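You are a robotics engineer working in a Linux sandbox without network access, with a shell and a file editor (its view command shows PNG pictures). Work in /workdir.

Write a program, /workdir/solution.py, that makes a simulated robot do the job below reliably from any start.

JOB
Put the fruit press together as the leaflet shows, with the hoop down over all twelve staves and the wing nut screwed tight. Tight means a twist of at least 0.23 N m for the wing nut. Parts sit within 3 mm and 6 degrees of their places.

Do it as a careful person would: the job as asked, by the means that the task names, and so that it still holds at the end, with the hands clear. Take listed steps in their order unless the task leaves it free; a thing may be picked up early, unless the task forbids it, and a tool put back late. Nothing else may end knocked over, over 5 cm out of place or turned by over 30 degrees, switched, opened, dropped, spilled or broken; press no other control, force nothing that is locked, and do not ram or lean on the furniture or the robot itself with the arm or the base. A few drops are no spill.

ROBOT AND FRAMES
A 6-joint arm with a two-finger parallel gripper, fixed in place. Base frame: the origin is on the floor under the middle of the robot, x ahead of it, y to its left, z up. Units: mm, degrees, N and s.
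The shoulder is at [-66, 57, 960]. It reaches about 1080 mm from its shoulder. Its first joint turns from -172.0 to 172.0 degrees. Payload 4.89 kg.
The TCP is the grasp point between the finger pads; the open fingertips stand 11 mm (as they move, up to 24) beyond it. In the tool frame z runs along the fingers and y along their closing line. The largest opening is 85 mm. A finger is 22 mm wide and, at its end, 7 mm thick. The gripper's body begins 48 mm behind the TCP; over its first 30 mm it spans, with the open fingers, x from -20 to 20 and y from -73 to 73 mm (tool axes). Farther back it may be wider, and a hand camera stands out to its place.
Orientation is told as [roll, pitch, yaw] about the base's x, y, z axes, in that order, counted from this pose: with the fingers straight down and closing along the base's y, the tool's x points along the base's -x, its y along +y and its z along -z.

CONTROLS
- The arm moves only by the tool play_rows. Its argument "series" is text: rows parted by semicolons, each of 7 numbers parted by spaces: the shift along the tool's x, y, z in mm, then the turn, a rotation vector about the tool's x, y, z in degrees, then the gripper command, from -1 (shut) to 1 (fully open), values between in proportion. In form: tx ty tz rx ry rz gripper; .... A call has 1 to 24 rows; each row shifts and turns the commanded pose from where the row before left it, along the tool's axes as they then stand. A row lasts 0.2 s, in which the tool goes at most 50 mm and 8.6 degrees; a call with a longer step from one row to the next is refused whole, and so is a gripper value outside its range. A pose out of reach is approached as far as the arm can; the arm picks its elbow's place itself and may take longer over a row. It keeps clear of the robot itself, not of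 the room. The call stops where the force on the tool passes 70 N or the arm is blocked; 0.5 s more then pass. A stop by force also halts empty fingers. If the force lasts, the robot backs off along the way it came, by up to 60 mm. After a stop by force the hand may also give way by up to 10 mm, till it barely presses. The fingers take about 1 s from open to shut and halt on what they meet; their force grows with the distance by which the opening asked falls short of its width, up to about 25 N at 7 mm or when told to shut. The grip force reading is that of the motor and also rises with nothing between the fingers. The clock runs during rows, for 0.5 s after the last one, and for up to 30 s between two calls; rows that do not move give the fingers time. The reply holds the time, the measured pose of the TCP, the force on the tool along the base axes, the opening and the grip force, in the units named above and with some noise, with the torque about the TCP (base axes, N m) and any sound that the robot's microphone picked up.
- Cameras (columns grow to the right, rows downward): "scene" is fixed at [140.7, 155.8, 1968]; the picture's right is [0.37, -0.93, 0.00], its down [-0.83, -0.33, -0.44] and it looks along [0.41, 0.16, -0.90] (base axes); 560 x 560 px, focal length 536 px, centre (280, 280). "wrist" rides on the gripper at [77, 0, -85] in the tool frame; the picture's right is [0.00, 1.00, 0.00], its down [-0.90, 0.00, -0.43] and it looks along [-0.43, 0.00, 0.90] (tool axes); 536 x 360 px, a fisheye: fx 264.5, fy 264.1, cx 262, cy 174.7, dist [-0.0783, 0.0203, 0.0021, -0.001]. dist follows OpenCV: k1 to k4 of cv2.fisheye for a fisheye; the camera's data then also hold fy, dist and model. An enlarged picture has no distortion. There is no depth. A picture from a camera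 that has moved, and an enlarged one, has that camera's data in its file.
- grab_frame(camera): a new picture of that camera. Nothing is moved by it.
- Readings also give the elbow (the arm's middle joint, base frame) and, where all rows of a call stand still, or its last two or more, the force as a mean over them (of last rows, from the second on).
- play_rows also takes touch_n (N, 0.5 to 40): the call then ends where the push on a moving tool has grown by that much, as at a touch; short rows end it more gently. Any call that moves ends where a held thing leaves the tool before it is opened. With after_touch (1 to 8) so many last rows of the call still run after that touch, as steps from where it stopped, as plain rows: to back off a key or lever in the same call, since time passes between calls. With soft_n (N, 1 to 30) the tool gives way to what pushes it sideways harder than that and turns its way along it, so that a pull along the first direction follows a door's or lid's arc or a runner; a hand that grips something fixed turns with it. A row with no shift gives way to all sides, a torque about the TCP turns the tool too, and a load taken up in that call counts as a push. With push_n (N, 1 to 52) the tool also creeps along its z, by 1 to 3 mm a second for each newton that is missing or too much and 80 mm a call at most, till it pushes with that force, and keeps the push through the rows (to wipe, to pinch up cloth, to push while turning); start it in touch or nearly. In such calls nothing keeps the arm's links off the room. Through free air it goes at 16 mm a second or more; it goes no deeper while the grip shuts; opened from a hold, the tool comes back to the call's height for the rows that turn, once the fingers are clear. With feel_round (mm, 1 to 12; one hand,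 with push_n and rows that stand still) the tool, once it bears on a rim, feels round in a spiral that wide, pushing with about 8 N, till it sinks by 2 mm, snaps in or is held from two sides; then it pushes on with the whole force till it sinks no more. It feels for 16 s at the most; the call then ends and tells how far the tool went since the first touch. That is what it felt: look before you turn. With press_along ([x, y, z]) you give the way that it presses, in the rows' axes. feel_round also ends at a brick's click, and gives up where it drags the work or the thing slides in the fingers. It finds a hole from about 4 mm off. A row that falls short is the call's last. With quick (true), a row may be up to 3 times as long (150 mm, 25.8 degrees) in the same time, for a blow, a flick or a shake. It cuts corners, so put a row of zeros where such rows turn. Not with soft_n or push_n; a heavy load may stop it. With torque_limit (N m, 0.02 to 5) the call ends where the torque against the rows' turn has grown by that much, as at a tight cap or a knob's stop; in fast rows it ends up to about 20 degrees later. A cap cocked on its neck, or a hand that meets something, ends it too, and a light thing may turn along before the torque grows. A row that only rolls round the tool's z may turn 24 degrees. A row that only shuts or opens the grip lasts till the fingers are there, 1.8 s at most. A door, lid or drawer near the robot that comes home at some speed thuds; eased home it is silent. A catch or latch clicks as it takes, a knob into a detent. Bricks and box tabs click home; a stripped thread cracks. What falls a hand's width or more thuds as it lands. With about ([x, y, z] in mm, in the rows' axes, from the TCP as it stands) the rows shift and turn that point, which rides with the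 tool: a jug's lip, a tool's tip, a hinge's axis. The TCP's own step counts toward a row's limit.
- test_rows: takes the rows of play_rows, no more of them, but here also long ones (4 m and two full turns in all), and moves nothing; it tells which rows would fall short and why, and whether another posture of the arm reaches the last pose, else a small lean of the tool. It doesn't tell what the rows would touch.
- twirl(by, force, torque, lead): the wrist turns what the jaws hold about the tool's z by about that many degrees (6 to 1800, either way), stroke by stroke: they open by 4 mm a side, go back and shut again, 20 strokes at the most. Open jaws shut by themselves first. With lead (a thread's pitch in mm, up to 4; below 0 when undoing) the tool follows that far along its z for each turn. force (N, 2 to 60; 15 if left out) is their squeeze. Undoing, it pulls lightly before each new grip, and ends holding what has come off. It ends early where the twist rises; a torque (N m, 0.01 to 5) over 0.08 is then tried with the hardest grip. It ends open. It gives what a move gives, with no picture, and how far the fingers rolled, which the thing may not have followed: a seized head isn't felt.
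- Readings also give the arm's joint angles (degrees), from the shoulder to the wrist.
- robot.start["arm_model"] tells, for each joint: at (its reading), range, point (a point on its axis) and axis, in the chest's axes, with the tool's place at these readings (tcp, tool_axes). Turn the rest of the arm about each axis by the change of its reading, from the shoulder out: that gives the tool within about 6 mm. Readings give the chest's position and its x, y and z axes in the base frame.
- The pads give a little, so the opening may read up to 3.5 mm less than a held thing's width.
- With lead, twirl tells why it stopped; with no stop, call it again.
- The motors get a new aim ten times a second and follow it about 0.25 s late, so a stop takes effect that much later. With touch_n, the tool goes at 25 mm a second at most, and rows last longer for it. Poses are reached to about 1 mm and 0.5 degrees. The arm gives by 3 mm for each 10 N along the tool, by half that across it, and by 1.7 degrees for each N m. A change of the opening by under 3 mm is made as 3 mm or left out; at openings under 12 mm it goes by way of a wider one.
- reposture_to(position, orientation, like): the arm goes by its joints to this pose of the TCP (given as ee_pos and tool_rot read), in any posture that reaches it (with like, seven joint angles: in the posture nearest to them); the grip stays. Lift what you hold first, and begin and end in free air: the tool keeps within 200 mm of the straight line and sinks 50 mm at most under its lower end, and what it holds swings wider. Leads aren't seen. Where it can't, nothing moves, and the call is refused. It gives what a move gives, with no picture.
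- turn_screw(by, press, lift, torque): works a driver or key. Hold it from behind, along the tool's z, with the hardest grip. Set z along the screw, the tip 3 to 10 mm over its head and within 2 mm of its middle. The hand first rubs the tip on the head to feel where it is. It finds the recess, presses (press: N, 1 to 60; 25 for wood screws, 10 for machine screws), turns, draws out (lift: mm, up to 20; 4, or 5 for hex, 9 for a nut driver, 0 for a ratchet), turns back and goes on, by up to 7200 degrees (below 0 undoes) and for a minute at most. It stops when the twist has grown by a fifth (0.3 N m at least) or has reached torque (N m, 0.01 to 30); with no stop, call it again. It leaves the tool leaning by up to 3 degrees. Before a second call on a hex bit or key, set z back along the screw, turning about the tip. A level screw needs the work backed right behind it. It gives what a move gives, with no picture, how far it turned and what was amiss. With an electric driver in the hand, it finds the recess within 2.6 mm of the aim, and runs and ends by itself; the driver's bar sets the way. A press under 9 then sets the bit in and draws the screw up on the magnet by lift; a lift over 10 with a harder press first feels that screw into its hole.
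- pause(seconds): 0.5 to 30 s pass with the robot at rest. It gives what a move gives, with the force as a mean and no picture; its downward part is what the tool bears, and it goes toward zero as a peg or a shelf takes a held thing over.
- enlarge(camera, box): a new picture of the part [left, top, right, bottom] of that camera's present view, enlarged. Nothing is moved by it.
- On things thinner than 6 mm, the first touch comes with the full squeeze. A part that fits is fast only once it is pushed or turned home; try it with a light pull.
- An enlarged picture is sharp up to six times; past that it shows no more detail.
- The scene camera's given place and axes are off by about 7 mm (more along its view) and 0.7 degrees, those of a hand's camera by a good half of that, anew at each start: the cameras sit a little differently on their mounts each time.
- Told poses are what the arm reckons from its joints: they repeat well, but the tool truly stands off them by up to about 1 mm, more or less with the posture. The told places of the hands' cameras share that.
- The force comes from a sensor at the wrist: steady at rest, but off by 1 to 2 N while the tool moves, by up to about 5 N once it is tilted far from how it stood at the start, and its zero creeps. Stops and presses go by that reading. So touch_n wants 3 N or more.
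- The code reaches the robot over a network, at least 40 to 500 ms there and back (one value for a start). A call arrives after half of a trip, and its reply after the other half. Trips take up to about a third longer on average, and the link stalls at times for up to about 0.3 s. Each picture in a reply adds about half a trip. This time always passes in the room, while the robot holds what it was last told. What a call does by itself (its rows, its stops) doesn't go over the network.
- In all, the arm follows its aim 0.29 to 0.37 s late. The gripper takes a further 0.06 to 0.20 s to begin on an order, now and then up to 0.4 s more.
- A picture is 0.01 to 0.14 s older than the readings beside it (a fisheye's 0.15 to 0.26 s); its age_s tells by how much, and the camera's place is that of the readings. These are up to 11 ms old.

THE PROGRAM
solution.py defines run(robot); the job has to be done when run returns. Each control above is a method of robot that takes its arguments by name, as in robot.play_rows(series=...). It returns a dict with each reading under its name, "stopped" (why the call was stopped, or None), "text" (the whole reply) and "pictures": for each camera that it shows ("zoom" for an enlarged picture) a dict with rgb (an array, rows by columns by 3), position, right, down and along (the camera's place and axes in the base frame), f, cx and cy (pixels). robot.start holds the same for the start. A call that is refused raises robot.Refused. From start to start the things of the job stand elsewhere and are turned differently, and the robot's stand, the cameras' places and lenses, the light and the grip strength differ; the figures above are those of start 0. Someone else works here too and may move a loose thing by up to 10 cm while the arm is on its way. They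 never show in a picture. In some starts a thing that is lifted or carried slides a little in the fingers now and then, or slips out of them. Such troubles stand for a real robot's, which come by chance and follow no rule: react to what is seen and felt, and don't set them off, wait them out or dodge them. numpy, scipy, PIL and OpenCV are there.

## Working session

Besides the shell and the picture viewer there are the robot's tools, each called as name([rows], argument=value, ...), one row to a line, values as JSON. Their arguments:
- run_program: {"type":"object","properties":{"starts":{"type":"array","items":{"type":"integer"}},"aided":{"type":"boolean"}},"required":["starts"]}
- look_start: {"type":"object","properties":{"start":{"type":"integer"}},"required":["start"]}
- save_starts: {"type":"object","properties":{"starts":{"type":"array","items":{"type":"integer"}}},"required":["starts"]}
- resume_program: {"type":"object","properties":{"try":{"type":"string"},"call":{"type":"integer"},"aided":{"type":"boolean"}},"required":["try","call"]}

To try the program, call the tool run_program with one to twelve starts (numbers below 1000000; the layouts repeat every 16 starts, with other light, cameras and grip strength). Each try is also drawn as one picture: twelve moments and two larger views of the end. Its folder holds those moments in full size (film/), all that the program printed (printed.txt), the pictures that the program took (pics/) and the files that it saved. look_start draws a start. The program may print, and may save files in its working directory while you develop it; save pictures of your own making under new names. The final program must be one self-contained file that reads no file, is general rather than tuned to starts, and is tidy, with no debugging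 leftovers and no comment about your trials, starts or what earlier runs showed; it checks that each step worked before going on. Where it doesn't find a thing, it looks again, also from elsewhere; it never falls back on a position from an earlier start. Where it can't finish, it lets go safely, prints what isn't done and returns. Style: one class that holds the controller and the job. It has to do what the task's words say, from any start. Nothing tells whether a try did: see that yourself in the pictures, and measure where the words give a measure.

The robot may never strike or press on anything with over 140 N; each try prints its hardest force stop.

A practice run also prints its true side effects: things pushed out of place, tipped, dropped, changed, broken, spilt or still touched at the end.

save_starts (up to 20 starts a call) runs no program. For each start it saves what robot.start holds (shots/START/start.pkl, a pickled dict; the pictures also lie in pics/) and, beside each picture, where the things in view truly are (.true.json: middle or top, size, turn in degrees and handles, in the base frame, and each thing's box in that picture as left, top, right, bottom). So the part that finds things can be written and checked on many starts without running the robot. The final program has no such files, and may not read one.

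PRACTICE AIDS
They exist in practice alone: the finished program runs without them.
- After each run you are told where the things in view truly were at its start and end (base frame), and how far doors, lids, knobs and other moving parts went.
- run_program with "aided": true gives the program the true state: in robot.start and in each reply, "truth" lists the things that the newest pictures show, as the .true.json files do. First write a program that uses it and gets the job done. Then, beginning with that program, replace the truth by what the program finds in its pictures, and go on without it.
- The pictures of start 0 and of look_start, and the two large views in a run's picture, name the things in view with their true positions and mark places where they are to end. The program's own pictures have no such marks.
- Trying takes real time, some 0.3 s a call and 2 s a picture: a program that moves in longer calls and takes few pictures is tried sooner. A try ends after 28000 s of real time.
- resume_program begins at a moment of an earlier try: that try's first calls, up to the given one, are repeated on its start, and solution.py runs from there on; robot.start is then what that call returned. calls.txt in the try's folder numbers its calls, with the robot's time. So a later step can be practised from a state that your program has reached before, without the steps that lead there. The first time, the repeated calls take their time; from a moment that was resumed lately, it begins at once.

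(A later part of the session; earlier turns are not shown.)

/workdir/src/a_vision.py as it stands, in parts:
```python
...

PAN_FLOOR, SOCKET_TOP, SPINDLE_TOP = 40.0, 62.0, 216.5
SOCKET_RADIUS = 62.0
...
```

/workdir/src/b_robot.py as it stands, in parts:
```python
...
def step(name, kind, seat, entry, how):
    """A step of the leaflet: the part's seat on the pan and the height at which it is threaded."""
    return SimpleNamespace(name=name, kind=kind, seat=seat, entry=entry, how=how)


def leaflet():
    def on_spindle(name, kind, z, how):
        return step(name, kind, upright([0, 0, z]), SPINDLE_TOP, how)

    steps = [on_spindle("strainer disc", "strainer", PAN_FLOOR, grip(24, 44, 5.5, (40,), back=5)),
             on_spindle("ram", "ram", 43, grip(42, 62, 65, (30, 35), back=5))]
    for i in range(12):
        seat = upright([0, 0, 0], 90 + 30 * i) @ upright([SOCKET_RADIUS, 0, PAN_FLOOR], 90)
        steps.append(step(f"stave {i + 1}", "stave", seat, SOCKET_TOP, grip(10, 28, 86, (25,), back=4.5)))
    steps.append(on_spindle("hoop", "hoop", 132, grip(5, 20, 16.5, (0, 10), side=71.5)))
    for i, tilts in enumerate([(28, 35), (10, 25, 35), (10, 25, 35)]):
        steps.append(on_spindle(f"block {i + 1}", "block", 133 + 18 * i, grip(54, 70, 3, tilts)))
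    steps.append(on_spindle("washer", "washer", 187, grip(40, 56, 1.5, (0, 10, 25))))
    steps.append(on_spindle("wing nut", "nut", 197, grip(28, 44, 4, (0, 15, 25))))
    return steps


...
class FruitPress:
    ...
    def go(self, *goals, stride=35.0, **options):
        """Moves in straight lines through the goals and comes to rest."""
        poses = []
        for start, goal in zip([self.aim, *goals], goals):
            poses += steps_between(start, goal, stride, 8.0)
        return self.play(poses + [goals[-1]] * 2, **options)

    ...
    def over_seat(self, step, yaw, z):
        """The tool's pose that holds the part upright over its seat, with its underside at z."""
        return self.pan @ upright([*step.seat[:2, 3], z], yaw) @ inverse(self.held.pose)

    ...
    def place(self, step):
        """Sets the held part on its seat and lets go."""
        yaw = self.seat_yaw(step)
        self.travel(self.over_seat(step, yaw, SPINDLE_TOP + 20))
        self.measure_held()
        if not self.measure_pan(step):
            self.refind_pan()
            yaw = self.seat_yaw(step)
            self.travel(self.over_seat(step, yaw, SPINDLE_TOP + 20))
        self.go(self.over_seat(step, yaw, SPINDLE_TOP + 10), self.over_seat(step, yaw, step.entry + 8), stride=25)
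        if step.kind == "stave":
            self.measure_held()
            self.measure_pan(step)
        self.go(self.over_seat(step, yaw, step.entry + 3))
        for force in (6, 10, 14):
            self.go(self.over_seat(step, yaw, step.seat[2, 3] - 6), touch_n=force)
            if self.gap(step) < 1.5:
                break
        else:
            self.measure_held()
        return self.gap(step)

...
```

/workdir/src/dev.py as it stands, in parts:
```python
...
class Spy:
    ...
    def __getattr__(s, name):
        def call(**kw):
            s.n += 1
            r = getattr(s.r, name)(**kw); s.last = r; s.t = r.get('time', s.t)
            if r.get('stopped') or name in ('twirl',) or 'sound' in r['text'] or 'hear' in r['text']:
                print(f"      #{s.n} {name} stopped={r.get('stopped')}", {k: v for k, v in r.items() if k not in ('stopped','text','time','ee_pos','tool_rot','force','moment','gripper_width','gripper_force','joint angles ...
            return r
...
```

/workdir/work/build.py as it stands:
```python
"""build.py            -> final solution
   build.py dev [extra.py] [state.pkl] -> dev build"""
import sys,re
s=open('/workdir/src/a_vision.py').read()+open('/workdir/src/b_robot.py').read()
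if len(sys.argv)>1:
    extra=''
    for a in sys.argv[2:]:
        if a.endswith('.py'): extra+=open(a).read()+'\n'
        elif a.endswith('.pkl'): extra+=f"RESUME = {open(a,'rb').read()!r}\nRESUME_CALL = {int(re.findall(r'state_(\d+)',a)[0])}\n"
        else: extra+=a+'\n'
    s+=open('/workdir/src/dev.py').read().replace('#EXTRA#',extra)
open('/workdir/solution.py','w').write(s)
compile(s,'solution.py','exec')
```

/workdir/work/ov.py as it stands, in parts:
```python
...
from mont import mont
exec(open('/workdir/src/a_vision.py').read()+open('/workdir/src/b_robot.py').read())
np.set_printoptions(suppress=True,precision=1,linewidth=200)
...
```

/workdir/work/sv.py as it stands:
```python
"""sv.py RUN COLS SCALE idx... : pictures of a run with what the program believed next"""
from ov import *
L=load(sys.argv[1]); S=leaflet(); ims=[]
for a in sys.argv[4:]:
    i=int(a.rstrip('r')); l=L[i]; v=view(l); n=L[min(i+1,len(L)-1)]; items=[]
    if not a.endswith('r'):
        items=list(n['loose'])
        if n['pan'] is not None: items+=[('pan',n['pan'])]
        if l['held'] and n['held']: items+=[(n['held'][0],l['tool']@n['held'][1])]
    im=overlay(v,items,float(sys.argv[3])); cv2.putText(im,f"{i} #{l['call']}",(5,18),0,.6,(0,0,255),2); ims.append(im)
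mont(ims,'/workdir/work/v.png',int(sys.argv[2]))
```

```bash
cd /workdir && sed -e "s/{'.*stopped in row.*//; s/the force on the tool changed.*got/TOUCH/" runs/009_start0/printed.txt | cut -c1-210 | sed -n 22,190p
```

```text
  loose washer<509.1,727.7,899.0 y-0.0 l0.0>s0.59 stave<635.8,613.0,906.8 y90.6 l0.4>s0.59 stave<576.4,614.4,901.6 y90.2 l0.5>s0.57 stave<694.7,497.8,909.6 y89.8 l0.3>s0.57 hoop<674.1,-71.1,909.7 y-0.0 l0.0>s0.
#24 t46 real62 > fit_in(strainer disc)
  #24 t46 real62 > pick(strainer disc)
      #25 t70 play n5 ok=True <554.9,660.0,1178.9 y53.0 l11.9> err[-1.1  0.6 -0.8][ 0.2 -0.1 -0.1] F[-0.6  0.2 -0.1] M[0.00 -0.10 -0.02] w85.3
      #27 t73 play n8 ok=True <580.2,549.5,1193.1 y46.6 l1.8> err[-1.   0.7 -1. ][ 0.1 -0.2  0.1] F[ 0.  -0.3  0.1] M[0.04 0.00 0.01] w85.3
      #29 t76 play n8 ok=True <616.2,432.5,1199.2 y38.1 l8.0> err[-0.2  0.4 -0.3][-0.1  0.   0.2] F[ 0.3 -0.4  0.2] M[0.06 0.04 -0.01] w85.3
      #31 t78 play n8 ok=True <638.5,290.2,1198.2 y26.8 l13.1> err[-0.7  0.6 -0.6][ 0.2 -0.1  0.2] F[ 0.3 -0.1  0.5] M[0.01 0.04 0.00] w85.3
      #33 t81 play n9 ok=True <640.7,130.3,1198.7 y12.8 l13.2> err[-0.1  0.5 -0.1][ 0.1 -0.2  0.2] F[ 0.9 -0.3 -0.4] M[0.03 0.16 -0.01] w85.3
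      #35 t84 play n10 ok=True <641.5,-30.6,1197.7 y-2.9 l13.1> err[ 0.3  0.3 -1.1][ 0.1 -0.1  0.1] F[ 0.5 -0.3  0.2] M[0.02 0.07 0.01] w85.3
      #37 t86 play n9 ok=True <640.2,-191.2,1198.5 y-18.1 l13.1> err[ 0.2  0.2 -0.3][-0.2 -0.1  0.1] F[0.2 0.2 0.4] M[-0.03 0.04 0.02] w85.3
      #38 t86 real87 > take_stock([view12,view13,view14,view15,view16,view17,..],[strainer])
      #38 take_stock([view12,view13,view14,view15,view16,view17,..],[strainer]) = None
        loose washer<509.1,727.7,899.0 y-0.0 l0.0>s0.59 stave<635.8,613.0,906.8 y90.6 l0.4>s0.59 stave<576.4,614.4,901.6 y90.2 l0.5>s0.57 stave<694.7,497.8,909.6 y89.8 l0.3>s0.57 hoop<674.1,-71.1,909.7 y-0.0 l0
      #39 t91 play n10 ok=True <750.4,-175.7,1198.3 y24.7 l13.3> err[ 0.9  0.3 -0.5][-0.2 -0.3  0.1] F[ 0.4 -0.7  0.3] M[0.10 0.07 -0.02] w85.3
      #41 t94 play n9 ok=True <746.6,-16.7,1197.7 y37.7 l13.2> err[-0.5  0.2 -1.1][ 0.1 -0.2  0.2] F[ 0.6 -0.8 -0.1] M[0.11 0.09 -0.02] w85.3
      #43 t96 play n8 ok=True <744.0,142.1,1198.0 y50.6 l13.3> err[ 0.1  0.5 -0.8][-0.1 -0.3 -0. ] F[ 0.5 -1.4  0.5] M[0.21 0.06 -0.04] w85.3
      #45 t99 play n8 ok=True <728.1,276.1,1199.0 y62.7 l7.9> err[-0.1  0.3 -0.5][ 0.3  0.1 -0. ] F[ 0.2 -1.   0.4] M[0.14 0.02 0.00] w85.3
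      #47 t101 play n8 ok=True <713.4,381.0,1192.9 y73.2 l2.0> err[-0.5  0.2 -1.2][ 0.1 -0.   0.2] F[ 0.  -0.8  0. ] M[0.10 0.00 0.00] w85.3
      #49 t104 play n8 ok=True <714.1,484.3,1178.8 y81.2 l12.1> err[-0.4  0.  -0.9][-0.   0.1 -0.2] F[-0.6  0.  -0.1] M[0.00 -0.08 -0.01] w85.3
      #51 t106 play n7 ok=True <723.3,569.4,1162.0 y88.0 l27.0> err[-1.3  0.1 -0.8][ 0.1  0.  -0. ] F[-0.9  0.2 -0.4] M[0.00 -0.13 -0.07] w85.3
      #52 t106 real103 > take_stock([view19,view20,view21,view22,view23,view24,..],[strainer])
      #52 take_stock([view19,view20,view21,view22,view23,view24,..],[strainer]) = None
        loose washer<509.1,727.7,899.0 y-0.0 l0.0>s0.59 stave<635.8,613.0,906.8 y90.6 l0.4>s0.59 stave<576.4,614.4,901.6 y90.2 l0.5>s0.57 stave<694.7,497.8,909.6 y89.8 l0.3>s0.57 hoop<674.1,-71.1,909.7 y-0.0 l0
      #53 t112 play n16 ok=True <407.9,709.5,1179.7 y19.0 l11.9> err[-0.7 -0.9  0. ][ 0.1 -0.1  0.1] F[-0.3 -0.3 -0.1] M[0.05 -0.05 0.00] w85.3
      #55 t114 play n8 ok=True <479.1,583.0,1197.2 y12.7 l3.2> err[-0.7 -0.3 -0.7][-0.1 -0.2  0. ] F[0.  0.1 0.4] M[-0.03 0.01 0.00] w85.3
      #57 t117 play n8 ok=True <530.6,436.1,1198.2 y4.3 l13.0> err[-0.6 -0.6 -0.6][-0.2  0.   0.2] F[0.5 0.2 0.3] M[-0.03 0.09 0.03] w85.3
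      #59 t120 play n9 ok=True <531.0,276.7,1198.3 y-8.1 l13.1> err[ 0.  -0.5 -0.5][-0.2 -0.1 -0. ] F[0.5 0.3 0.2] M[-0.04 0.08 0.04] w85.3
      #61 t122 play n9 ok=True <529.2,116.2,1198.3 y-24.5 l13.0> err[ 0.  -0.3 -0.5][-0.1 -0.  -0.1] F[ 0.4  0.  -0.1] M[-0.01 0.07 0.02] w85.3
      #63 t125 play n10 ok=True <525.9,-44.8,1198.5 y-43.4 l13.2> err[ 0.8 -0.5 -0.3][-0.2 -0.2  0.3] F[-0.2  0.6 -0.1] M[-0.09 -0.01 0.01] w85.3
      #65 t128 play n9 ok=True <520.9,-203.0,1198.8 y-62.0 l13.1> err[ 1.3  0.2 -0. ][-0.4 -0.1  0.2] F[0.2 0.7 0. ] M[-0.12 0.03 0.03] w85.3
      #66 t128 real120 > take_stock([view26,view27,view28,view29,view30,view31,..],[strainer])
      #66 take_stock([view26,view27,view28,view29,view30,view31,..],[strainer]) = None
        loose washer<509.1,727.7,899.0 y-0.0 l0.0>s0.59 stave<635.8,613.0,906.8 y90.6 l0.4>s0.59 stave<576.4,614.4,901.6 y90.2 l0.5>s0.57 stave<694.7,497.8,909.6 y89.8 l0.3>s0.57 hoop<674.1,-71.1,909.7 y-0.0 l0
      #67 t132 play n10 ok=True <685.4,-204.7,1197.7 y-76.4 l13.0> err[ 0.7  0.3 -1.1][-0.  -0.   0.2] F[-0.5  0.  -0.2] M[0.01 -0.08 -0.02] w85.3
      #69 t135 play n8 ok=True <690.2,-48.0,1197.6 y-62.8 l12.9> err[ 0.8  0.3 -1.2][-0.2  0.1 -0.1] F[0. 0. 0.] M[-0.01 0.01 0.00] w85.3
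      #71 t137 play n8 ok=True <694.0,109.6,1198.2 y-48.7 l13.2> err[ 0.2  0.1 -0.6][-0.2 -0.2 -0.2] F[0.2 0.3 0.1] M[-0.06 0.03 0.03] w85.3
      #73 t140 play n9 ok=True <697.4,268.0,1197.4 y-35.7 l13.3> err[ 0.4  0.  -1.4][-0.2 -0.3 -0. ] F[-0.1 -0.1  0.1] M[0.03 0.00 0.01] w85.3
      #75 t143 play n10 ok=True <652.1,448.5,1196.6 y-24.7 l3.1> err[ 0.5  0.1 -1.3][-0.1 -0.1  0.2] F[ 0.1 -0.6  0.7] M[0.08 -0.01 0.00] w85.3
      #77 t146 play n10 ok=True <554.0,627.2,1167.9 y-16.3 l16.8> err[ 0.1 -0.1 -1.3][-0.1 -0.2  0.1] F[-0.3 -0.9  0. ] M[0.12 -0.05 0.03] w85.3
      #79 t149 play n10 ok=True <535.5,503.9,1189.8 y-9.7 l22.9> err[-0.   0.1 -0.8][-0.1  0.1  0.1] F[ 0.6  0.  -0.1] M[-0.01 0.10 0.02] w85.3
      #80 t149 real137 > take_stock([view33,view34,view35,view36,view37,view38,..],[strainer])
      #80 take_stock([view33,view34,view35,view36,view37,view38,..],[strainer]) = None
        loose washer<509.1,727.7,899.0 y-0.0 l0.0>s0.59 stave<635.8,613.0,906.8 y90.6 l0.4>s0.59 stave<576.4,614.4,901.6 y90.2 l0.5>s0.57 stave<694.7,497.8,909.6 y89.8 l0.3>s0.57 hoop<674.1,-71.1,909.7 y-0.0 l0
        #81 t155 play n19 ok=True <486.0,57.5,1161.2 y7.9 l8.1> err[ 0.6 -0.7 -0.5][ 0.1 -0.1  0.1] F[ 0.8  0.1 -0.1] M[-0.01 0.12 0.01] w85.3
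      #82 review(strainer<478.6,55.8,909.0 y-0.0 l0.0>s0.51) = view40
    #82 find(strainer) = [strainer<478.6,55.8,909.0 y-0.0 l0.0>s0.51,view40]
    #82 grips_on(strainer<478.6,55.8,909.0 y-0.0 l0.0>s0.51,strainer disc) = [[330,40],[45,40],[315,40],[60,40],[300,40],[285,40],..]
    #83 t160 play n16 ok=True <469.8,60.3,977.2 y-29.9 l39.8> err[ 0.3 -0.8 -1.3][-0.1 -0.2  0.2] F[-0.8 -1.5  0.3] M[0.19 -0.06 0.14] w44.3
    #85 t161 play n3 ok=True <469.7,60.1,962.8 y-29.9 l39.7> err[ 0.1 -1.1 -0.7][-0.1 -0.3  0.2] F[-0.9 -1.1  0. ] M[0.12 -0.11 0.13] w44.3
    #86 t163 play{'touch_n': 5} n3 ok=True <470.0,60.3,939.4 y-29.9 l39.8> err[ 0.4 -0.9 -0.6][-0.1 -0.2  0.2] F[-0.7 -1.9  0.1] M[0.20 -0.08 0.16] w44.3
    #87 t165 play n3 ok=True <469.9,60.4,939.5 y-29.9 l39.8> err[ 0.3 -0.8 -0.5][-0.1 -0.2  0.2] F[-1.5 -1.5  0.8] M[0.24 -0.19 0.18] w23.5
    #88 t167 play n5 ok=True <470.0,60.2,973.8 y-29.9 l39.7> err[ 0.4 -1.  -1.2][-0.1 -0.3  0.2] F[-0.2 -1.8 -2.1] M[0.17 -0.06 0.13] w23.5
  #88 pick(strainer disc) = True
  #88 t167 real152 > place(strainer disc)
    #88 seat_yaw(strainer disc) = 210
    #89 t171 play n17 ok=True <612.0,251.3,1165.1 y24.2 l39.8> err[ 0.6  0.2 -1.4][0.1 0.  0.2] F[-1.6 -0.4 -2.1] M[0.06 -0.22 -0.05] w23.5
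    #90 measure_held() = True s0.78 moved<0.5,0.1,-0.0 y0.0 l0.2>[ 0.2 -0.  -0. ] w23.5
    #91 track_pan(view43) = True  pan<619.9,256.8,899.2 y174.0 l0.0> s0.78
    #92 t173 play n4 ok=True <610.8,251.9,1152.7 y24.2 l39.8> err[ 0.1 -0.3 -1.6][ 0.2  0.  -0. ] F[-1.7 -0.2 -1.3] M[0.01 -0.18 -0.07] w23.5
    #93 t174 play n3 ok=True <611.1,252.0,1148.4 y24.2 l39.8> err[ 0.4 -0.2 -0.9][ 0.2  0.  -0. ] F[-1.7 -0.3 -1.5] M[0.03 -0.18 -0.08] w23.5
      #94 play_rows stopped=stopped in row 7: TOUCH 
    #94 t183 play{'touch_n': 6} n8 ok=False <610.4,251.6,971.4 y24.2 l39.9> err[-0.3 -0.6  7.6][ 0.2  0.1 -0. ] F[-1.5 -0.2  0.9] M[0.05 -0.28 -0.05] w23.5
      #95 play_rows stopped=stopped in row 3: TOUCH 
    #95 t184 play{'touch_n': 10} n3 ok=False <610.3,251.6,971.3 y24.4 l40.2> err[-0.4 -0.6  7.5][0.2 0.4 0.1] F[-1.5  0.1  0.7] M[-0.01 -0.22 -0.06] w23.5
      #96 play_rows stopped=stopped in row 3: TOUCH 
    #96 t185 play{'touch_n': 14} n3 ok=False <610.3,251.6,971.0 y24.1 l40.3> err[-0.4 -0.6  7.2][-0.   0.5  0.1] F[-1.5  0.2  0.7] M[0.00 -0.16 -0.10] w23.5
  #96 place(strainer disc) = 1.34
    #97 t187 play n3 ok=True <610.3,251.7,971.0 y24.1 l40.3> err[0.  0.1 0. ][0. 0. 0.] F[-1.7 -0.2  0.2] M[0.03 -0.19 -0.07] w33.2
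    #98 t189 play n5 ok=True <610.5,251.9,996.3 y24.1 l40.3> err[0.2 0.3 0.3][0. 0. 0.] F[-1.5 -0.1 -0.9] M[0.05 -0.26 -0.08] w33.2
  #98 release(strainer disc) = None
    #99 t192 play n13 ok=True <599.8,247.0,1200.1 y24.6 l2.0> err[0.6 0.1 0.2][ 0.3  0.  -0. ] F[-0.1 -0.2  0. ] M[0.03 -0.01 0.00] w33.2
    #100 track_pan(view44) = True  pan<620.1,255.8,899.4 y174.0 l0.0> s0.78
  #100 sits(strainer disc) = [0.62,<0.4,-0.2,1.4 y-0.0 l0.0>]
#100 fit_in(strainer disc) = None
#100 t192 real177 > fit_in(ram)
  #100 t192 real177 > pick(ram)
        #101 t196 play n16 ok=True <524.2,-94.8,1185.1 y-11.1 l7.9> err[ 0.8 -0.2  0.4][-0.2  0.1  0.4] F[ 0.3 -0.1  0.2] M[0.00 0.05 0.02] w33.2
      #102 review(ram<517.9,-92.0,908.7 y-0.0 l0.0>s0.45) = view45
    #102 find(ram) = [ram<517.9,-92.0,908.7 y-0.0 l0.0>s0.45,view45]
    #102 grips_on(ram<517.9,-92.0,908.7 y-0.0 l0.0>s0.45,ram) = [[345,30],[0,30],[345,35],[0,35],[330,30],[15,30],..]
    #103 t200 play n11 ok=True <512.5,-91.0,1048.3 y-15.0 l30.0> err[ 0.5 -0.6 -0.3][ 0.1  0.  -0.1] F[-1.1 -0.9  0. ] M[0.11 -0.14 0.06] w61.9
    #105 t201 play n3 ok=True <513.1,-90.0,1033.7 y-15.0 l30.0> err[ 1.1  0.3 -0.3][ 0.1  0.  -0.1] F[-1.  -1.2  0.1] M[0.15 -0.12 0.09] w61.9
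    #106 t204 play{'touch_n': 5} n4 ok=True <512.9,-90.0,998.7 y-15.0 l30.0> err[ 0.9  0.3 -0.3][ 0.1  0.  -0.1] F[-1.3 -1.   0.1] M[0.12 -0.16 0.06] w61.9
    #107 t206 play n3 ok=True <512.8,-90.0,998.8 y-15.0 l30.0> err[ 0.8  0.3 -0.2][ 0.2  0.  -0.2] F[-0.8 -1.3 -0.1] M[0.14 -0.18 0.05] w39.9
    #108 t207 play n5 ok=True <512.9,-89.6,1033.7 y-15.0 l30.0> err[ 0.9  0.7 -0.3][ 0.2  0.  -0.2] F[-1.3 -0.9 -2.1] M[0.11 -0.19 0.05] w39.9
  #108 pick(ram) = True
  #108 t207 real190 > place(ram)
    #108 seat_yaw(ram) = 210
    #109 t212 play n20 ok=True <614.9,254.0,1224.9 y24.0 l29.8> err[-0.1  0.  -0.6][-0.  -0.2  0.1] F[-1.3 -0.6 -2.2] M[0.09 -0.21 -0.04] w39.9
    #110 measure_held() = True s0.80 moved<1.2,1.3,0.2 y0.0 l0.4>[ 0.2 -0.3 -0. ] w39.9
    #111 track_pan(view48) = True  pan<619.9,256.9,899.3 y174.0 l0.0> s0.62
    #112 t214 play n4 ok=True <614.6,253.6,1213.1 y24.0 l29.8> err[ 0.1 -0.3 -0.2][ 0.1  0.1 -0. ] F[-1.3 -0.2 -1.9] M[0.04 -0.18 -0.05] w39.9
    #113 t216 play n3 ok=True <614.5,253.7,1208.5 y24.0 l29.8> err[-0.  -0.2  0.2][ 0.1  0.1 -0. ] F[-1.4 -0.3 -1.9] M[0.05 -0.20 -0.04] w39.9
      #114 play_rows stopped=stopped in row 7: TOUCH 
    #114 t224 play{'touch_n': 6} n8 ok=False <614.7,253.7,1033.7 y24.0 l30.1> err[ 0.2 -0.2  7.9][ 0.1  0.4 -0. ] F[-1.3 -0.2  0.2] M[0.09 -0.29 -0.05] w39.9
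      #115 play_rows stopped=stopped in row 3: TOUCH 
    #115 t225 play{'touch_n': 10} n3 ok=False <614.6,253.6,1033.6 y24.0 l30.1> err[ 0.1 -0.3  7.8][ 0.1  0.4 -0. ] F[-1.1 -0.3  0.2] M[0.07 -0.30 -0.03] w39.9
    #116 t226 play{'touch_n': 14} n3 ok=True <614.5,253.6,1033.6 y24.0 l30.3> err[-0.  -0.3  7.8][ 0.1  0.6 -0. ] F[-2.3  0.  13.7] M[0.10 -0.26 -0.07] w39.9
    #117 measure_held() = True s0.82 moved<-0.6,0.2,0.1 y-0.0 l0.2>[ 0.   0.2 -0. ] w39.9
  #117 place(ram) = 1.92
    #118 t230 play n3 ok=True <614.6,253.6,1033.6 y24.0 l30.3> err[ 0.1 -0.3  7.8][ 0.1  0.6 -0. ] F[-1.3 -0.2 -0.1] M[0.03 -0.18 -0.06] w51.7
    #119 t231 play n5 ok=True <614.4,253.5,1050.1 y24.0 l29.8> err[-0.1 -0.4 -0.7][ 0.1  0.1 -0. ] F[-1.5 -0.2 -0.4] M[0.03 -0.23 -0.06] w51.7
  #119 release(ram) = None
    #120 t234 play n10 ok=True <598.9,247.1,1199.5 y24.5 l2.0> err[-0.3  0.2 -0.5][-0.2 -0.  -0.1] F[-0.1 -0.7  0. ] M[0.11 -0.01 -0.01] w51.7
    #121 track_pan(view50) = True  pan<620.1,255.6,899.3 y173.9 l0.0> s0.80
  #121 sits(ram) = [0.78,<0.5,-0.5,1.7 y-0.0 l0.0>]
#121 fit_in(ram) = None
#121 t234 real221 > fit_in(stave 1)
  #121 t234 real221 > pick(stave 1)
        #122 t238 play n13 ok=True <521.3,503.6,1194.9 y47.3 l7.8> err[ 0.   0.2 -0.1][-0.2  0.2 -0.2] F[ 0.3 -0.8 -0.1] M[0.12 0.06 -0.01] w51.7
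      #123 review(stave<515.3,499.2,911.6 y89.7 l0.6>s0.53) = view51
    #123 find(stave) = [stave<515.3,499.2,911.6 y89.7 l0.6>s0.53,view51]
    #123 grips_on(stave<515.3,499.2,911.6 y89.7 l0.6>s0.53,stave 1) = [[89.66,25],[269.66,25]]
    #124 t242 play n14 ok=True <515.4,493.2,1068.2 y89.5 l25.2> err[ 0.1 -0.1 -0.2][ 0.   0.2 -0.1] F[-1.   0.8  0. ] M[-0.10 -0.13 -0.04] w27.5
    #126 t243 play n3 ok=True <515.2,492.9,1052.2 y89.0 l25.1> err[ 0.9  0.2 -0.3][ 0.   0.2 -0.3] F[-1.   0.1  0.1] M[-0.04 -0.16 -0.06] w27.5
    #127 t245 play{'touch_n': 5} n3 ok=True <514.4,492.8,1023.6 y89.0 l25.1> err[0.1 0.1 0.1][ 0.   0.2 -0.3] F[-0.8  0.4  0.2] M[-0.05 -0.12 -0.03] w27.5
    #128 t247 play n3 ok=True <514.4,492.8,1023.7 y89.0 l25.1> err[0.1 0.1 0.2][ 0.   0.2 -0.3] F[-0.9  0.4  0. ] M[-0.03 -0.13 -0.04] w10.1
    #129 t249 play n5 ok=True <515.0,492.8,1057.9 y89.0 l25.1> err[ 0.7  0.1 -0.6][ 0.   0.2 -0.3] F[-1.1  0.6 -0.8] M[-0.05 -0.14 -0.07] w10.1
  #129 pick(stave 1) = True
  #129 t249 real231 > place(stave 1)
    #129 seat_yaw(stave 1) = 180.00
    #130 t254 play n23 ok=True <607.7,194.0,1248.8 y-6.2 l25.2> err[-0.1 -0.5 -0. ][0.1 0.  0.1] F[-1.  -0.6 -0.4] M[0.07 -0.14 0.04] w10.1
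    #131 measure_held() = True s0.68 moved<0.2,1.0,0.3 y-0.3 l0.4>[ 0.  -0.4 -0.3] w10.1
    #132 track_pan(view54) = True  pan<621.1,256.7,899.7 y174.0 l0.0> s0.78
    #133 t257 play n10 ok=True <609.3,194.2,1082.5 y-6.2 l24.7> err[-0.1 -0.3 -0. ][-0.2 -0.1 -0.1] F[-0.9 -0.9  0. ] M[0.13 -0.11 0.05] w10.1
    #134 measure_held() = True s0.74 moved<0.4,0.3,-0.7 y-0.4 l1.1>[ 0.1 -1.1 -0.4] w10.1
    #135 track_pan(view56) = True  pan<620.8,256.3,899.5 y174.0 l0.0> s0.84
    #136 t259 play n3 ok=True <610.9,193.8,1078.0 y-5.7 l23.6> err[ 0.1 -0.  -0.1][-0.  -0.1 -0.1] F[-0.9 -1.1  0.3] M[0.14 -0.12 0.06] w10.1
      #137 play_rows stopped=stopped in row 2: TOUCH 
    #137 t261 play{'touch_n': 6} n3 ok=False <610.8,193.6,1056.0 y-5.7 l23.8> err[ 0.  -0.2  8.9][-0.   0.1 -0.1] F[-0.2 -1.   1.4] M[0.15 -0.19 0.04] w10.1
      #138 play_rows stopped=stopped in row 2: TOUCH 
    #138 t262 play{'touch_n': 10} n3 ok=False <610.5,193.6,1055.9 y-5.7 l24.0> err[-0.3 -0.2  8.8][-0.   0.3 -0.1] F[-0.5 -1.   1.1] M[0.15 -0.25 0.06] w10.1
      #139 play_rows stopped=stopped in row 3: TOUCH 
    #139 t263 play{'touch_n': 14} n3 ok=False <610.8,193.8,1055.8 y-5.7 l24.3> err[ 0.  -0.   8.7][-0.1  0.6 -0.1] F[-0.5 -1.1  1. ] M[0.13 -0.21 0.05] w10.1
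    #140 measure_held() = True s0.67 moved<-0.5,-0.0,-0.1 y-0.6 l0.5>[ 0.3  0.4 -0.6] w10.1
  #140 place(stave 1) = 2.61
    #141 t265 play n3 ok=True <610.8,193.8,1055.8 y-5.7 l24.3> err[0. 0. 0.][0. 0. 0.] F[-1.  -0.9  0.2] M[0.12 -0.15 0.04] w19.1
    #142 t267 play n5 ok=True <610.6,193.8,1080.3 y-5.7 l24.3> err[-0.2  0.  -0.5][0. 0. 0.] F[-0.8 -1.  -0.5] M[0.13 -0.15 0.04] w19.1
  #142 release(stave 1) = None
    #143 t270 play n12 ok=True <600.2,246.5,1199.8 y24.6 l2.2> err[ 0.1  0.1 -0.4][0.2 0.2 0. ] F[-0.3 -1.3  0.1] M[0.18 -0.06 0.02] w19.1
    #144 track_pan(view58) = True  pan<620.4,255.8,899.2 y174.0 l0.0> s0.80
  #144 sits(stave 1) = [0.69,<-0.0,0.0,1.2 y0.0 l0.3>]
#144 fit_in(stave 1) = None
#144 t270 real253 > fit_in(stave 2)
  #144 t270 real253 > pick(stave 2)
        #145 t274 play n14 ok=True <508.5,544.6,1193.2 y50.3 l3.0> err[0.2 0.2 0.2][ 0.  -0.  -0.3] F[ 0.1 -1.2  0.3] M[0.17 0.01 0.00] w19.1
      #146 review(stave<514.4,555.7,909.7 y89.8 l0.1>s0.43) = view59
    #146 find(stave) = [stave<514.4,555.7,909.7 y89.8 l0.1>s0.43,view59]
    #146 grips_on(stave<514.4,555.7,909.7 y89.8 l0.1>s0.43,stave 2) = [[89.77,25],[269.77,25]]
    #147 t278 play n14 ok=True <514.0,549.8,1066.8 y89.7 l25.2> err[-0.4 -0.   0.2][ 0.1  0.2 -0.2] F[-0.6  0.5  0.7] M[-0.11 -0.09 -0.02] w27.9
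    #149 t279 play n3 ok=True <513.9,549.7,1051.9 y89.7 l25.1> err[-0.2  0.3  0.6][ 0.3 -0.2 -0. ] F[-0.8  0.1 -0.2] M[0.01 -0.12 -0.05] w27.9
    #150 t282 play{'touch_n': 5} n3 ok=True <514.0,550.0,1022.2 y89.7 l25.1> err[-0.1  0.6 -0.1][ 0.3 -0.2 -0. ] F[-0.7  0.3  0.3] M[-0.07 -0.10 -0.05] w27.9
    #151 t283 play n3 ok=True <514.0,550.0,1022.2 y89.7 l25.1> err[-0.1  0.6 -0.1][ 0.3 -0.2 -0. ] F[-0.7  0.   0.5] M[-0.04 -0.08 -0.05] w10.1
    #152 t285 play n5 ok=True <514.0,550.0,1057.5 y89.7 l25.2> err[-0.1  0.6  0.2][ 0.3 -0.1 -0. ] F[-0.9  0.1 -0.7] M[0.03 -0.11 -0.06] w10.1
  #152 pick(stave 2) = True
  #152 t285 real263 > place(stave 2)
    #152 seat_yaw(stave 2) = -150.00
    #153 t290 play n20 ok=True <641.3,196.6,1248.3 y24.0 l24.8> err[ 0.5 -0.5 -0.2][-0.2 -0.   0.1] F[-1.  -0.3 -0.3] M[0.04 -0.14 -0.02] w10.1
    #154 measure_held() = True s0.73 moved<0.6,1.1,-0.4 y-0.7 l0.4>[ 0.1 -0.4 -0.7] w10.1
    #155 track_pan(view62) = True  pan<620.6,256.9,899.3 y174.0 l0.0> s0.76
    #156 t293 play n10 ok=True <641.8,197.5,1081.8 y24.6 l24.3> err[ 0.2  0.1 -0.7][-0.1 -0.1 -0.2] F[-1.2 -0.8  0.3] M[0.10 -0.15 0.00] w10.1
    #157 measure_held() = True s0.57 moved<-0.1,1.1,0.1 y-0.6 l1.1>[ 1.   0.4 -0.6] w10.1
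    #158 track_pan(view64) = True  pan<620.3,256.4,899.5 y174.1 l0.0> s0.82
    #159 t294 play n3 ok=True <640.9,196.8,1076.8 y25.4 l24.5> err[ 0.4 -0.5 -0.9][ 0.2 -0.3 -0.1] F[-1.4 -0.5  0.2] M[0.05 -0.18 -0.01] w10.1
      #160 play_rows stopped=stopped in row 2: TOUCH 
    #160 t296 play{'touch_n': 6} n3 ok=False <641.1,197.0,1054.2 y25.4 l24.5> err[ 0.6 -0.3  7.5][ 0.2 -0.3 -0.1] F[-0.8 -0.9  0.9] M[0.15 -0.16 0.01] w10.1
  #160 place(stave 2) = 1.47
    #161 t298 play n3 ok=True <641.1,197.0,1054.2 y25.4 l24.5> err[0. 0. 0.][0. 0. 0.] F[-1.1 -0.7 -0.3] M[0.12 -0.17 0.00] w19.1
    #162 t300 play n5 ok=True <641.3,196.9,1079.8 y25.4 l24.5> err[ 0.2 -0.1  0.6][0. 0. 0.] F[-1.3 -0.5 -0.5] M[0.06 -0.21 -0.03] w19.1
```

View /workdir/runs/009_start0/film.png

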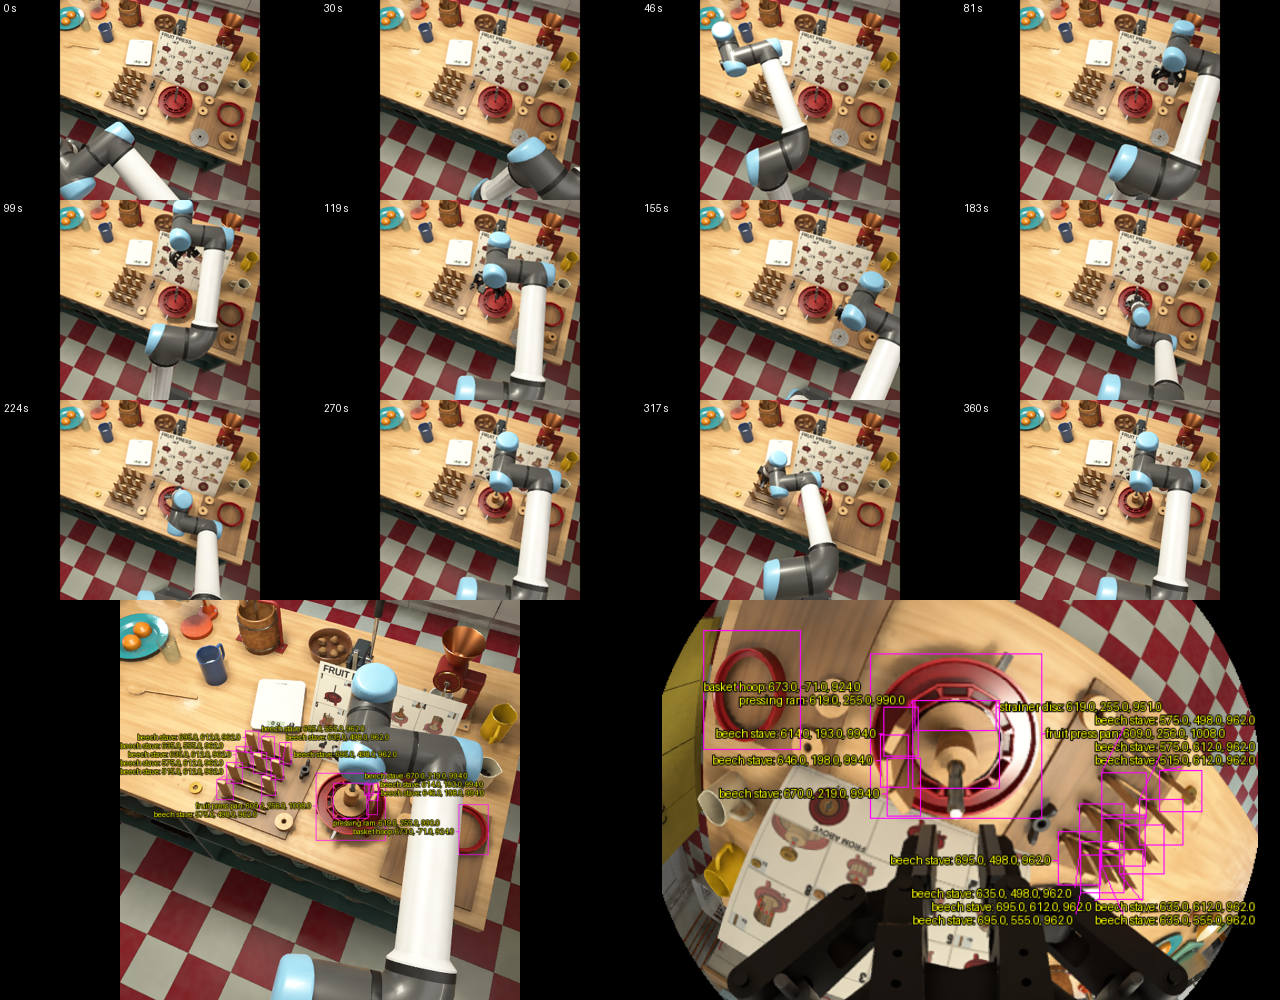

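```bash
cd /workdir && ls runs/009_start0 | head -30; tail -3 runs/009_start0/calls.txt | cut -c1-200; python - <<'EOF'
s=open('src/a_vision.py').read()
s=s.replace("PAN_FLOOR, SOCKET_TOP, SPINDLE_TOP = 40.0,","PAN_FLOOR, SOCKET_TOP, SPINDLE_TOP = 42.0,")
open('src/a_vision.py','w').write(s)
s=open('src/b_robot.py').read()
s=s.replace('on_spindle("ram", "ram", 43,','on_spindle("ram", "ram", 45,').replace('"hoop", 132,','"hoop", 134,').replace("133 + 18 * i","135 + 18 * i").replace('"washer", 187','"washer", 189').replace('"nut", 197','"nut", 199')
s=s.replace("for force in (6, 10, 14):\n            self.go(self.over_seat(step, yaw, step.seat[2, 3] - 6), touch_n=force)","for force in (6, 10, 14):\n            self.go(self.over_seat(step, yaw, step.seat[2, 3] - 3 - force / 2), touch_n=force)")
open('src/b_robot.py','w').write(s)
d=open('src/dev.py').read()
d=d.replace('''print(f"      #{s.n} {name} stopped={r.get('stopped')}", {k: v for k, v in r.items() if k not in (''','''print(f"      #{s.n} {name} stopped={str(r.get('stopped')).replace('the force on the tool changed by as much as was asked','TOUCH').split('; the commanded pose now')[0]}", {k: v for k, v in r.items() if not k.startswith('stopped') and k not in (''')
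open('src/dev.py','w').write(d)
EOF
```

```text
calls.txt
film
film.png
log.pkl
pics
printed.txt
solution.py
state_0024.pkl
state_0088.pkl
state_0100.pkl
state_0108.pkl
state_0121.pkl
state_0129.pkl
state_0144.pkl
state_0152.pkl
state_0164.pkl
state_0184.pkl
197 357.1 s play_rows
198 360.2 s play_rows
199 360.3 s enlarge
```

```bash
cd /workdir && sed -e "s/{'.*stopped in row.*//; s/the force on the tool changed.*got/TOUCH/" runs/009_start0/printed.txt | cut -c1-230 | grep -v ' play ' | sed -n '/fit_in(stave 3)/,/pick(stave 3) = True/p'; python work/build.py dev runs/009_start0/state_0184.pkl "def MAIN(d):
    st=d.steps[4]; d.place(st); d.release(st); d.seated.append(st); d.sits(st)
    for st in d.steps[5:19]: d.fit_in(st)
    d.pick(d.steps[19]); d.place(d.steps[19])
"
```

```text
#164 t302 real280 > fit_in(stave 3)
  #164 t302 real280 > pick(stave 3)
      #166 review(stave<575.7,556.8,901.7 y91.1 l0.1>s0.48) = view66
    #166 find(stave) = [stave<575.7,556.8,901.7 y91.1 l0.1>s0.48,view66]
    #166 grips_on(stave<575.7,556.8,901.7 y91.1 l0.1>s0.48,stave 3) = [[91.07,25]]
  #168 pick(stave 3) = False
  #168 t310 real284 > pick(stave 3)
      #170 review(stave<575.6,556.7,902.1 y91.0 l0.1>s0.48) = view68
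    #170 find(stave) = [stave<575.6,556.7,902.1 y91.0 l0.1>s0.48,view68]
    #170 grips_on(stave<575.6,556.7,902.1 y91.0 l0.1>s0.48,stave 3) = [[90.98,25]]
  #172 pick(stave 3) = False
  #172 t317 real289 > pick(stave 3)
      #174 review(stave<575.3,556.6,902.4 y91.1 l0.1>s0.48) = view70
    #174 find(stave) = [stave<575.3,556.6,902.4 y91.1 l0.1>s0.48,view70]
    #174 grips_on(stave<575.3,556.6,902.4 y91.1 l0.1>s0.48,stave 3) = [[91.11,25]]
  #176 pick(stave 3) = False
  #176 t325 real294 > pick(stave 3)
      #178 review(stave<575.5,556.6,902.8 y91.2 l0.1>s0.48) = view72
    #178 find(stave) = [stave<575.5,556.6,902.8 y91.2 l0.1>s0.48,view72]
    #178 grips_on(stave<575.5,556.6,902.8 y91.2 l0.1>s0.48,stave 3) = [[91.17,25]]
    #182 t336 play{'touch_n': 5} n3 ok=True <575.3,551.0,1017.6 y90.3 l24.6> err[0.5 0.5 0.2][-0.2  0.1  0.1] F[-0.7 -0.2  0.5] M[0.01 -0.10 -0.03] w27.9
  #184 pick(stave 3) = True
#199 fit_in(stave 3) = None
END real 325.78160190582275 sim 360.2 calls 199 pics 80
```

resume_program(try="009_start0", call=184)

```text
start 0: the program ran to its end; ended at 436 s after 59 calls; force stops 0; side effects: press stave is still touched; picture: runs/010_start0/film.png
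truly, at the start (base frame, mm): fruit press pan middle [609.0, 256.0, 1008.0], turned -96.0 degrees; beech stave middle [515.0, 612.0, 962.0], turned -90.0 degrees; beech stave middle [515.0, 555.0, 962.0], turned -90.0 degrees; beech stave middle [515.0, 498.0, 962.0], turned -90.0 degrees; beech stave middle [575.0, 612.0, 962.0], turned -90.0 degrees; beech stave middle [575.0, 555.0, 962.0], turned -90.0 degrees; beech stave middle [575.0, 498.0, 962.0], turned -90.0 degrees; beech stave middle [635.0, 612.0, 962.0], turned -90.0 degrees; beech stave middle [635.0, 555.0, 962.0], turned -90.0 degrees; beech stave middle [635.0, 498.0, 962.0], turned -90.0 degrees; beech stave middle [695.0, 612.0, 962.0], turned -90.0 degrees; beech stave middle [695.0, 555.0, 962.0], turned -90.0 degrees; beech stave middle [695.0, 498.0, 962.0], turned -90.0 degrees; strainer disc middle [478.0, 55.0, 919.0], turned -85.0 degrees; pressing ram middle [517.0, -93.0, 955.0], turned -90.0 degrees; basket hoop middle [673.0, -71.0, 924.0], turned -90.0 degrees
truly, at the end (base frame, mm): fruit press pan middle [609.0, 256.0, 1008.0], turned -96.0 degrees; beech stave middle [515.0, 612.0, 962.0], turned -90.0 degrees; beech stave middle [646.0, 198.0, 994.0], turned -155.0 degrees; beech stave middle [614.0, 193.0, 994.0], turned 174.0 degrees; beech stave middle [575.0, 612.0, 962.0], turned -90.0 degrees; beech stave middle [670.0, 219.0, 994.0], turned -125.0 degrees; beech stave middle [681.0, 248.0, 994.0], turned -96.0 degrees; beech stave middle [635.0, 612.0, 962.0], turned -90.0 degrees; beech stave middle [635.0, 555.0, 962.0], turned -90.0 degrees; beech stave middle [676.0, 280.0, 995.0], turned 114.0 degrees; beech stave middle [695.0, 612.0, 962.0], turned -90.0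 degrees; beech stave middle [695.0, 555.0, 962.0], turned -90.0 degrees; beech stave middle [695.0, 498.0, 962.0], turned -90.0 degrees; strainer disc middle [619.0, 255.0, 951.0], turned -31.0 degrees; pressing ram middle [619.0, 255.0, 990.0], turned -49.0 degrees; basket hoop middle [673.0, -71.0, 924.0], turned -90.0 degrees
8 play{'touch_n': 6} n3 ok=False <681.4,245.7,1053.8 y84.0 l23.6> err[0.3 0.  6.4][-0.3  0.1 -0.1] F[-0.6  0.1  1.1] M[0.08 -0.24 -0.07] w10.1
  #219 place(stave 4) = 0.37
  #221 release(stave 4) = None
    #223 track_pan(view14) = True  pan<620.6,255.8,899.1 y174.1 l0.0> s0.78
  #223 sits(stave 4) = [0.61,<-0.1,0.1,-0.2 y-0.0 l0.6>]
#223 fit_in(stave 4) = None
#223 t405 real70 > fit_in(stave 5)
  #223 t405 real70 > pick(stave 5)
      #225 review(stave<632.2,497.0,908.2 y89.6 l1.6>s0.63) = view15
    #225 find(stave) = [stave<632.2,497.0,908.2 y89.6 l1.6>s0.63,view15]
    #225 grips_on(stave<632.2,497.0,908.2 y89.6 l1.6>s0.63,stave 5) = [[89.65,25],[269.65,25]]
    #229 t416 play{'touch_n': 5} n3 ok=True <633.7,492.5,1021.5 y89.9 l24.1> err[-0.7 -0.5  0.3][-0.  -0.1 -0.1] F[-1.1 -0.5 -0.2] M[0.06 -0.14 -0.06] w27.9
  #231 pick(stave 5) = True
  #231 t420 real84 > place(stave 5)
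    #231 seat_yaw(stave 5) = 120.00
    #234 measure_held() = True s0.56 moved<0.5,1.3,0.1 y-0.5 l0.2>[ 0.2 -0.1 -0.5] w10.1
    #235 track_pan(view18) = True  pan<620.9,256.3,898.8 y174.0 l0.0> s0.78
    #237 measure_held() = True s0.68 moved<-0.4,0.3,0.8 y0.2 l0.9>[-0.2 -0.8  0.2] w10.1
    #238 track_pan(view20) = True  pan<620.6,256.6,898.8 y173.9 l0.0> s0.81
      #240 play_rows stopped=stopped in row 2: TOUCH {}
    #240 t434 play{'touch_n': 6} n3 ok=False <674.0,285.5,1056.8 y-65.4 l24.3> err[-0.4 -0.2  9.7][0.1 0.2 0.4] F[ 0.7 -1.7  1.5] M[0.31 -0.03 0.04] w10.1
      #241 play_rows stopped=stopped in row 2: TOUCH {}
    #241 t435 play{'touch_n': 10} n3 ok=False <673.9,285.7,1056.8 y-65.4 l24.4> err[-0.5  0.  11.7][0.1 0.3 0.4] F[ 1.  -2.4  1.2] M[0.29 -0.08 0.07] w10.1
      #242 play_rows stopped=stopped in row 2: TOUCH {}
    #242 t436 play{'touch_n': 14} n3 ok=False <673.8,286.2,1056.0 y-65.4 l24.6> err[-0.6  0.5 12.9][0.3 0.5 0.3] F[ 0.6 -2.3  0.4] M[0.40 0.02 0.04] w10.1
    #243 measure_held() = True s0.64 moved<1.2,-0.3,0.9 y0.1 l2.2>[-0.2 -2.1  0.1] w10.1
  #243 place(stave 5) = 3.84
Traceback (most recent call last):
  File "solution.py", line 1054, in run
    MAIN(d)
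    ~~~~^^^
  File "solution.py", line 1038, in MAIN
    for st in d.steps[5:19]: d.fit_in(st)
                             ~~~~~~~~^^^^
  File "solution.py", line 1012, in method
    try: r = inner(s, *a, **k)
             ~~~~~^^^^^^^^^^^^
  File "solution.py", line 933, in fit_in
    raise RuntimeError("not seated")
RuntimeError: not seated

END real 109.66320037841797 sim 436.3 calls 243 pics 22
```

```bash
cd /workdir && python work/sv.py 010_start0 3 1.2 15 16 17 19 20 21
```

```text
(no output)
```

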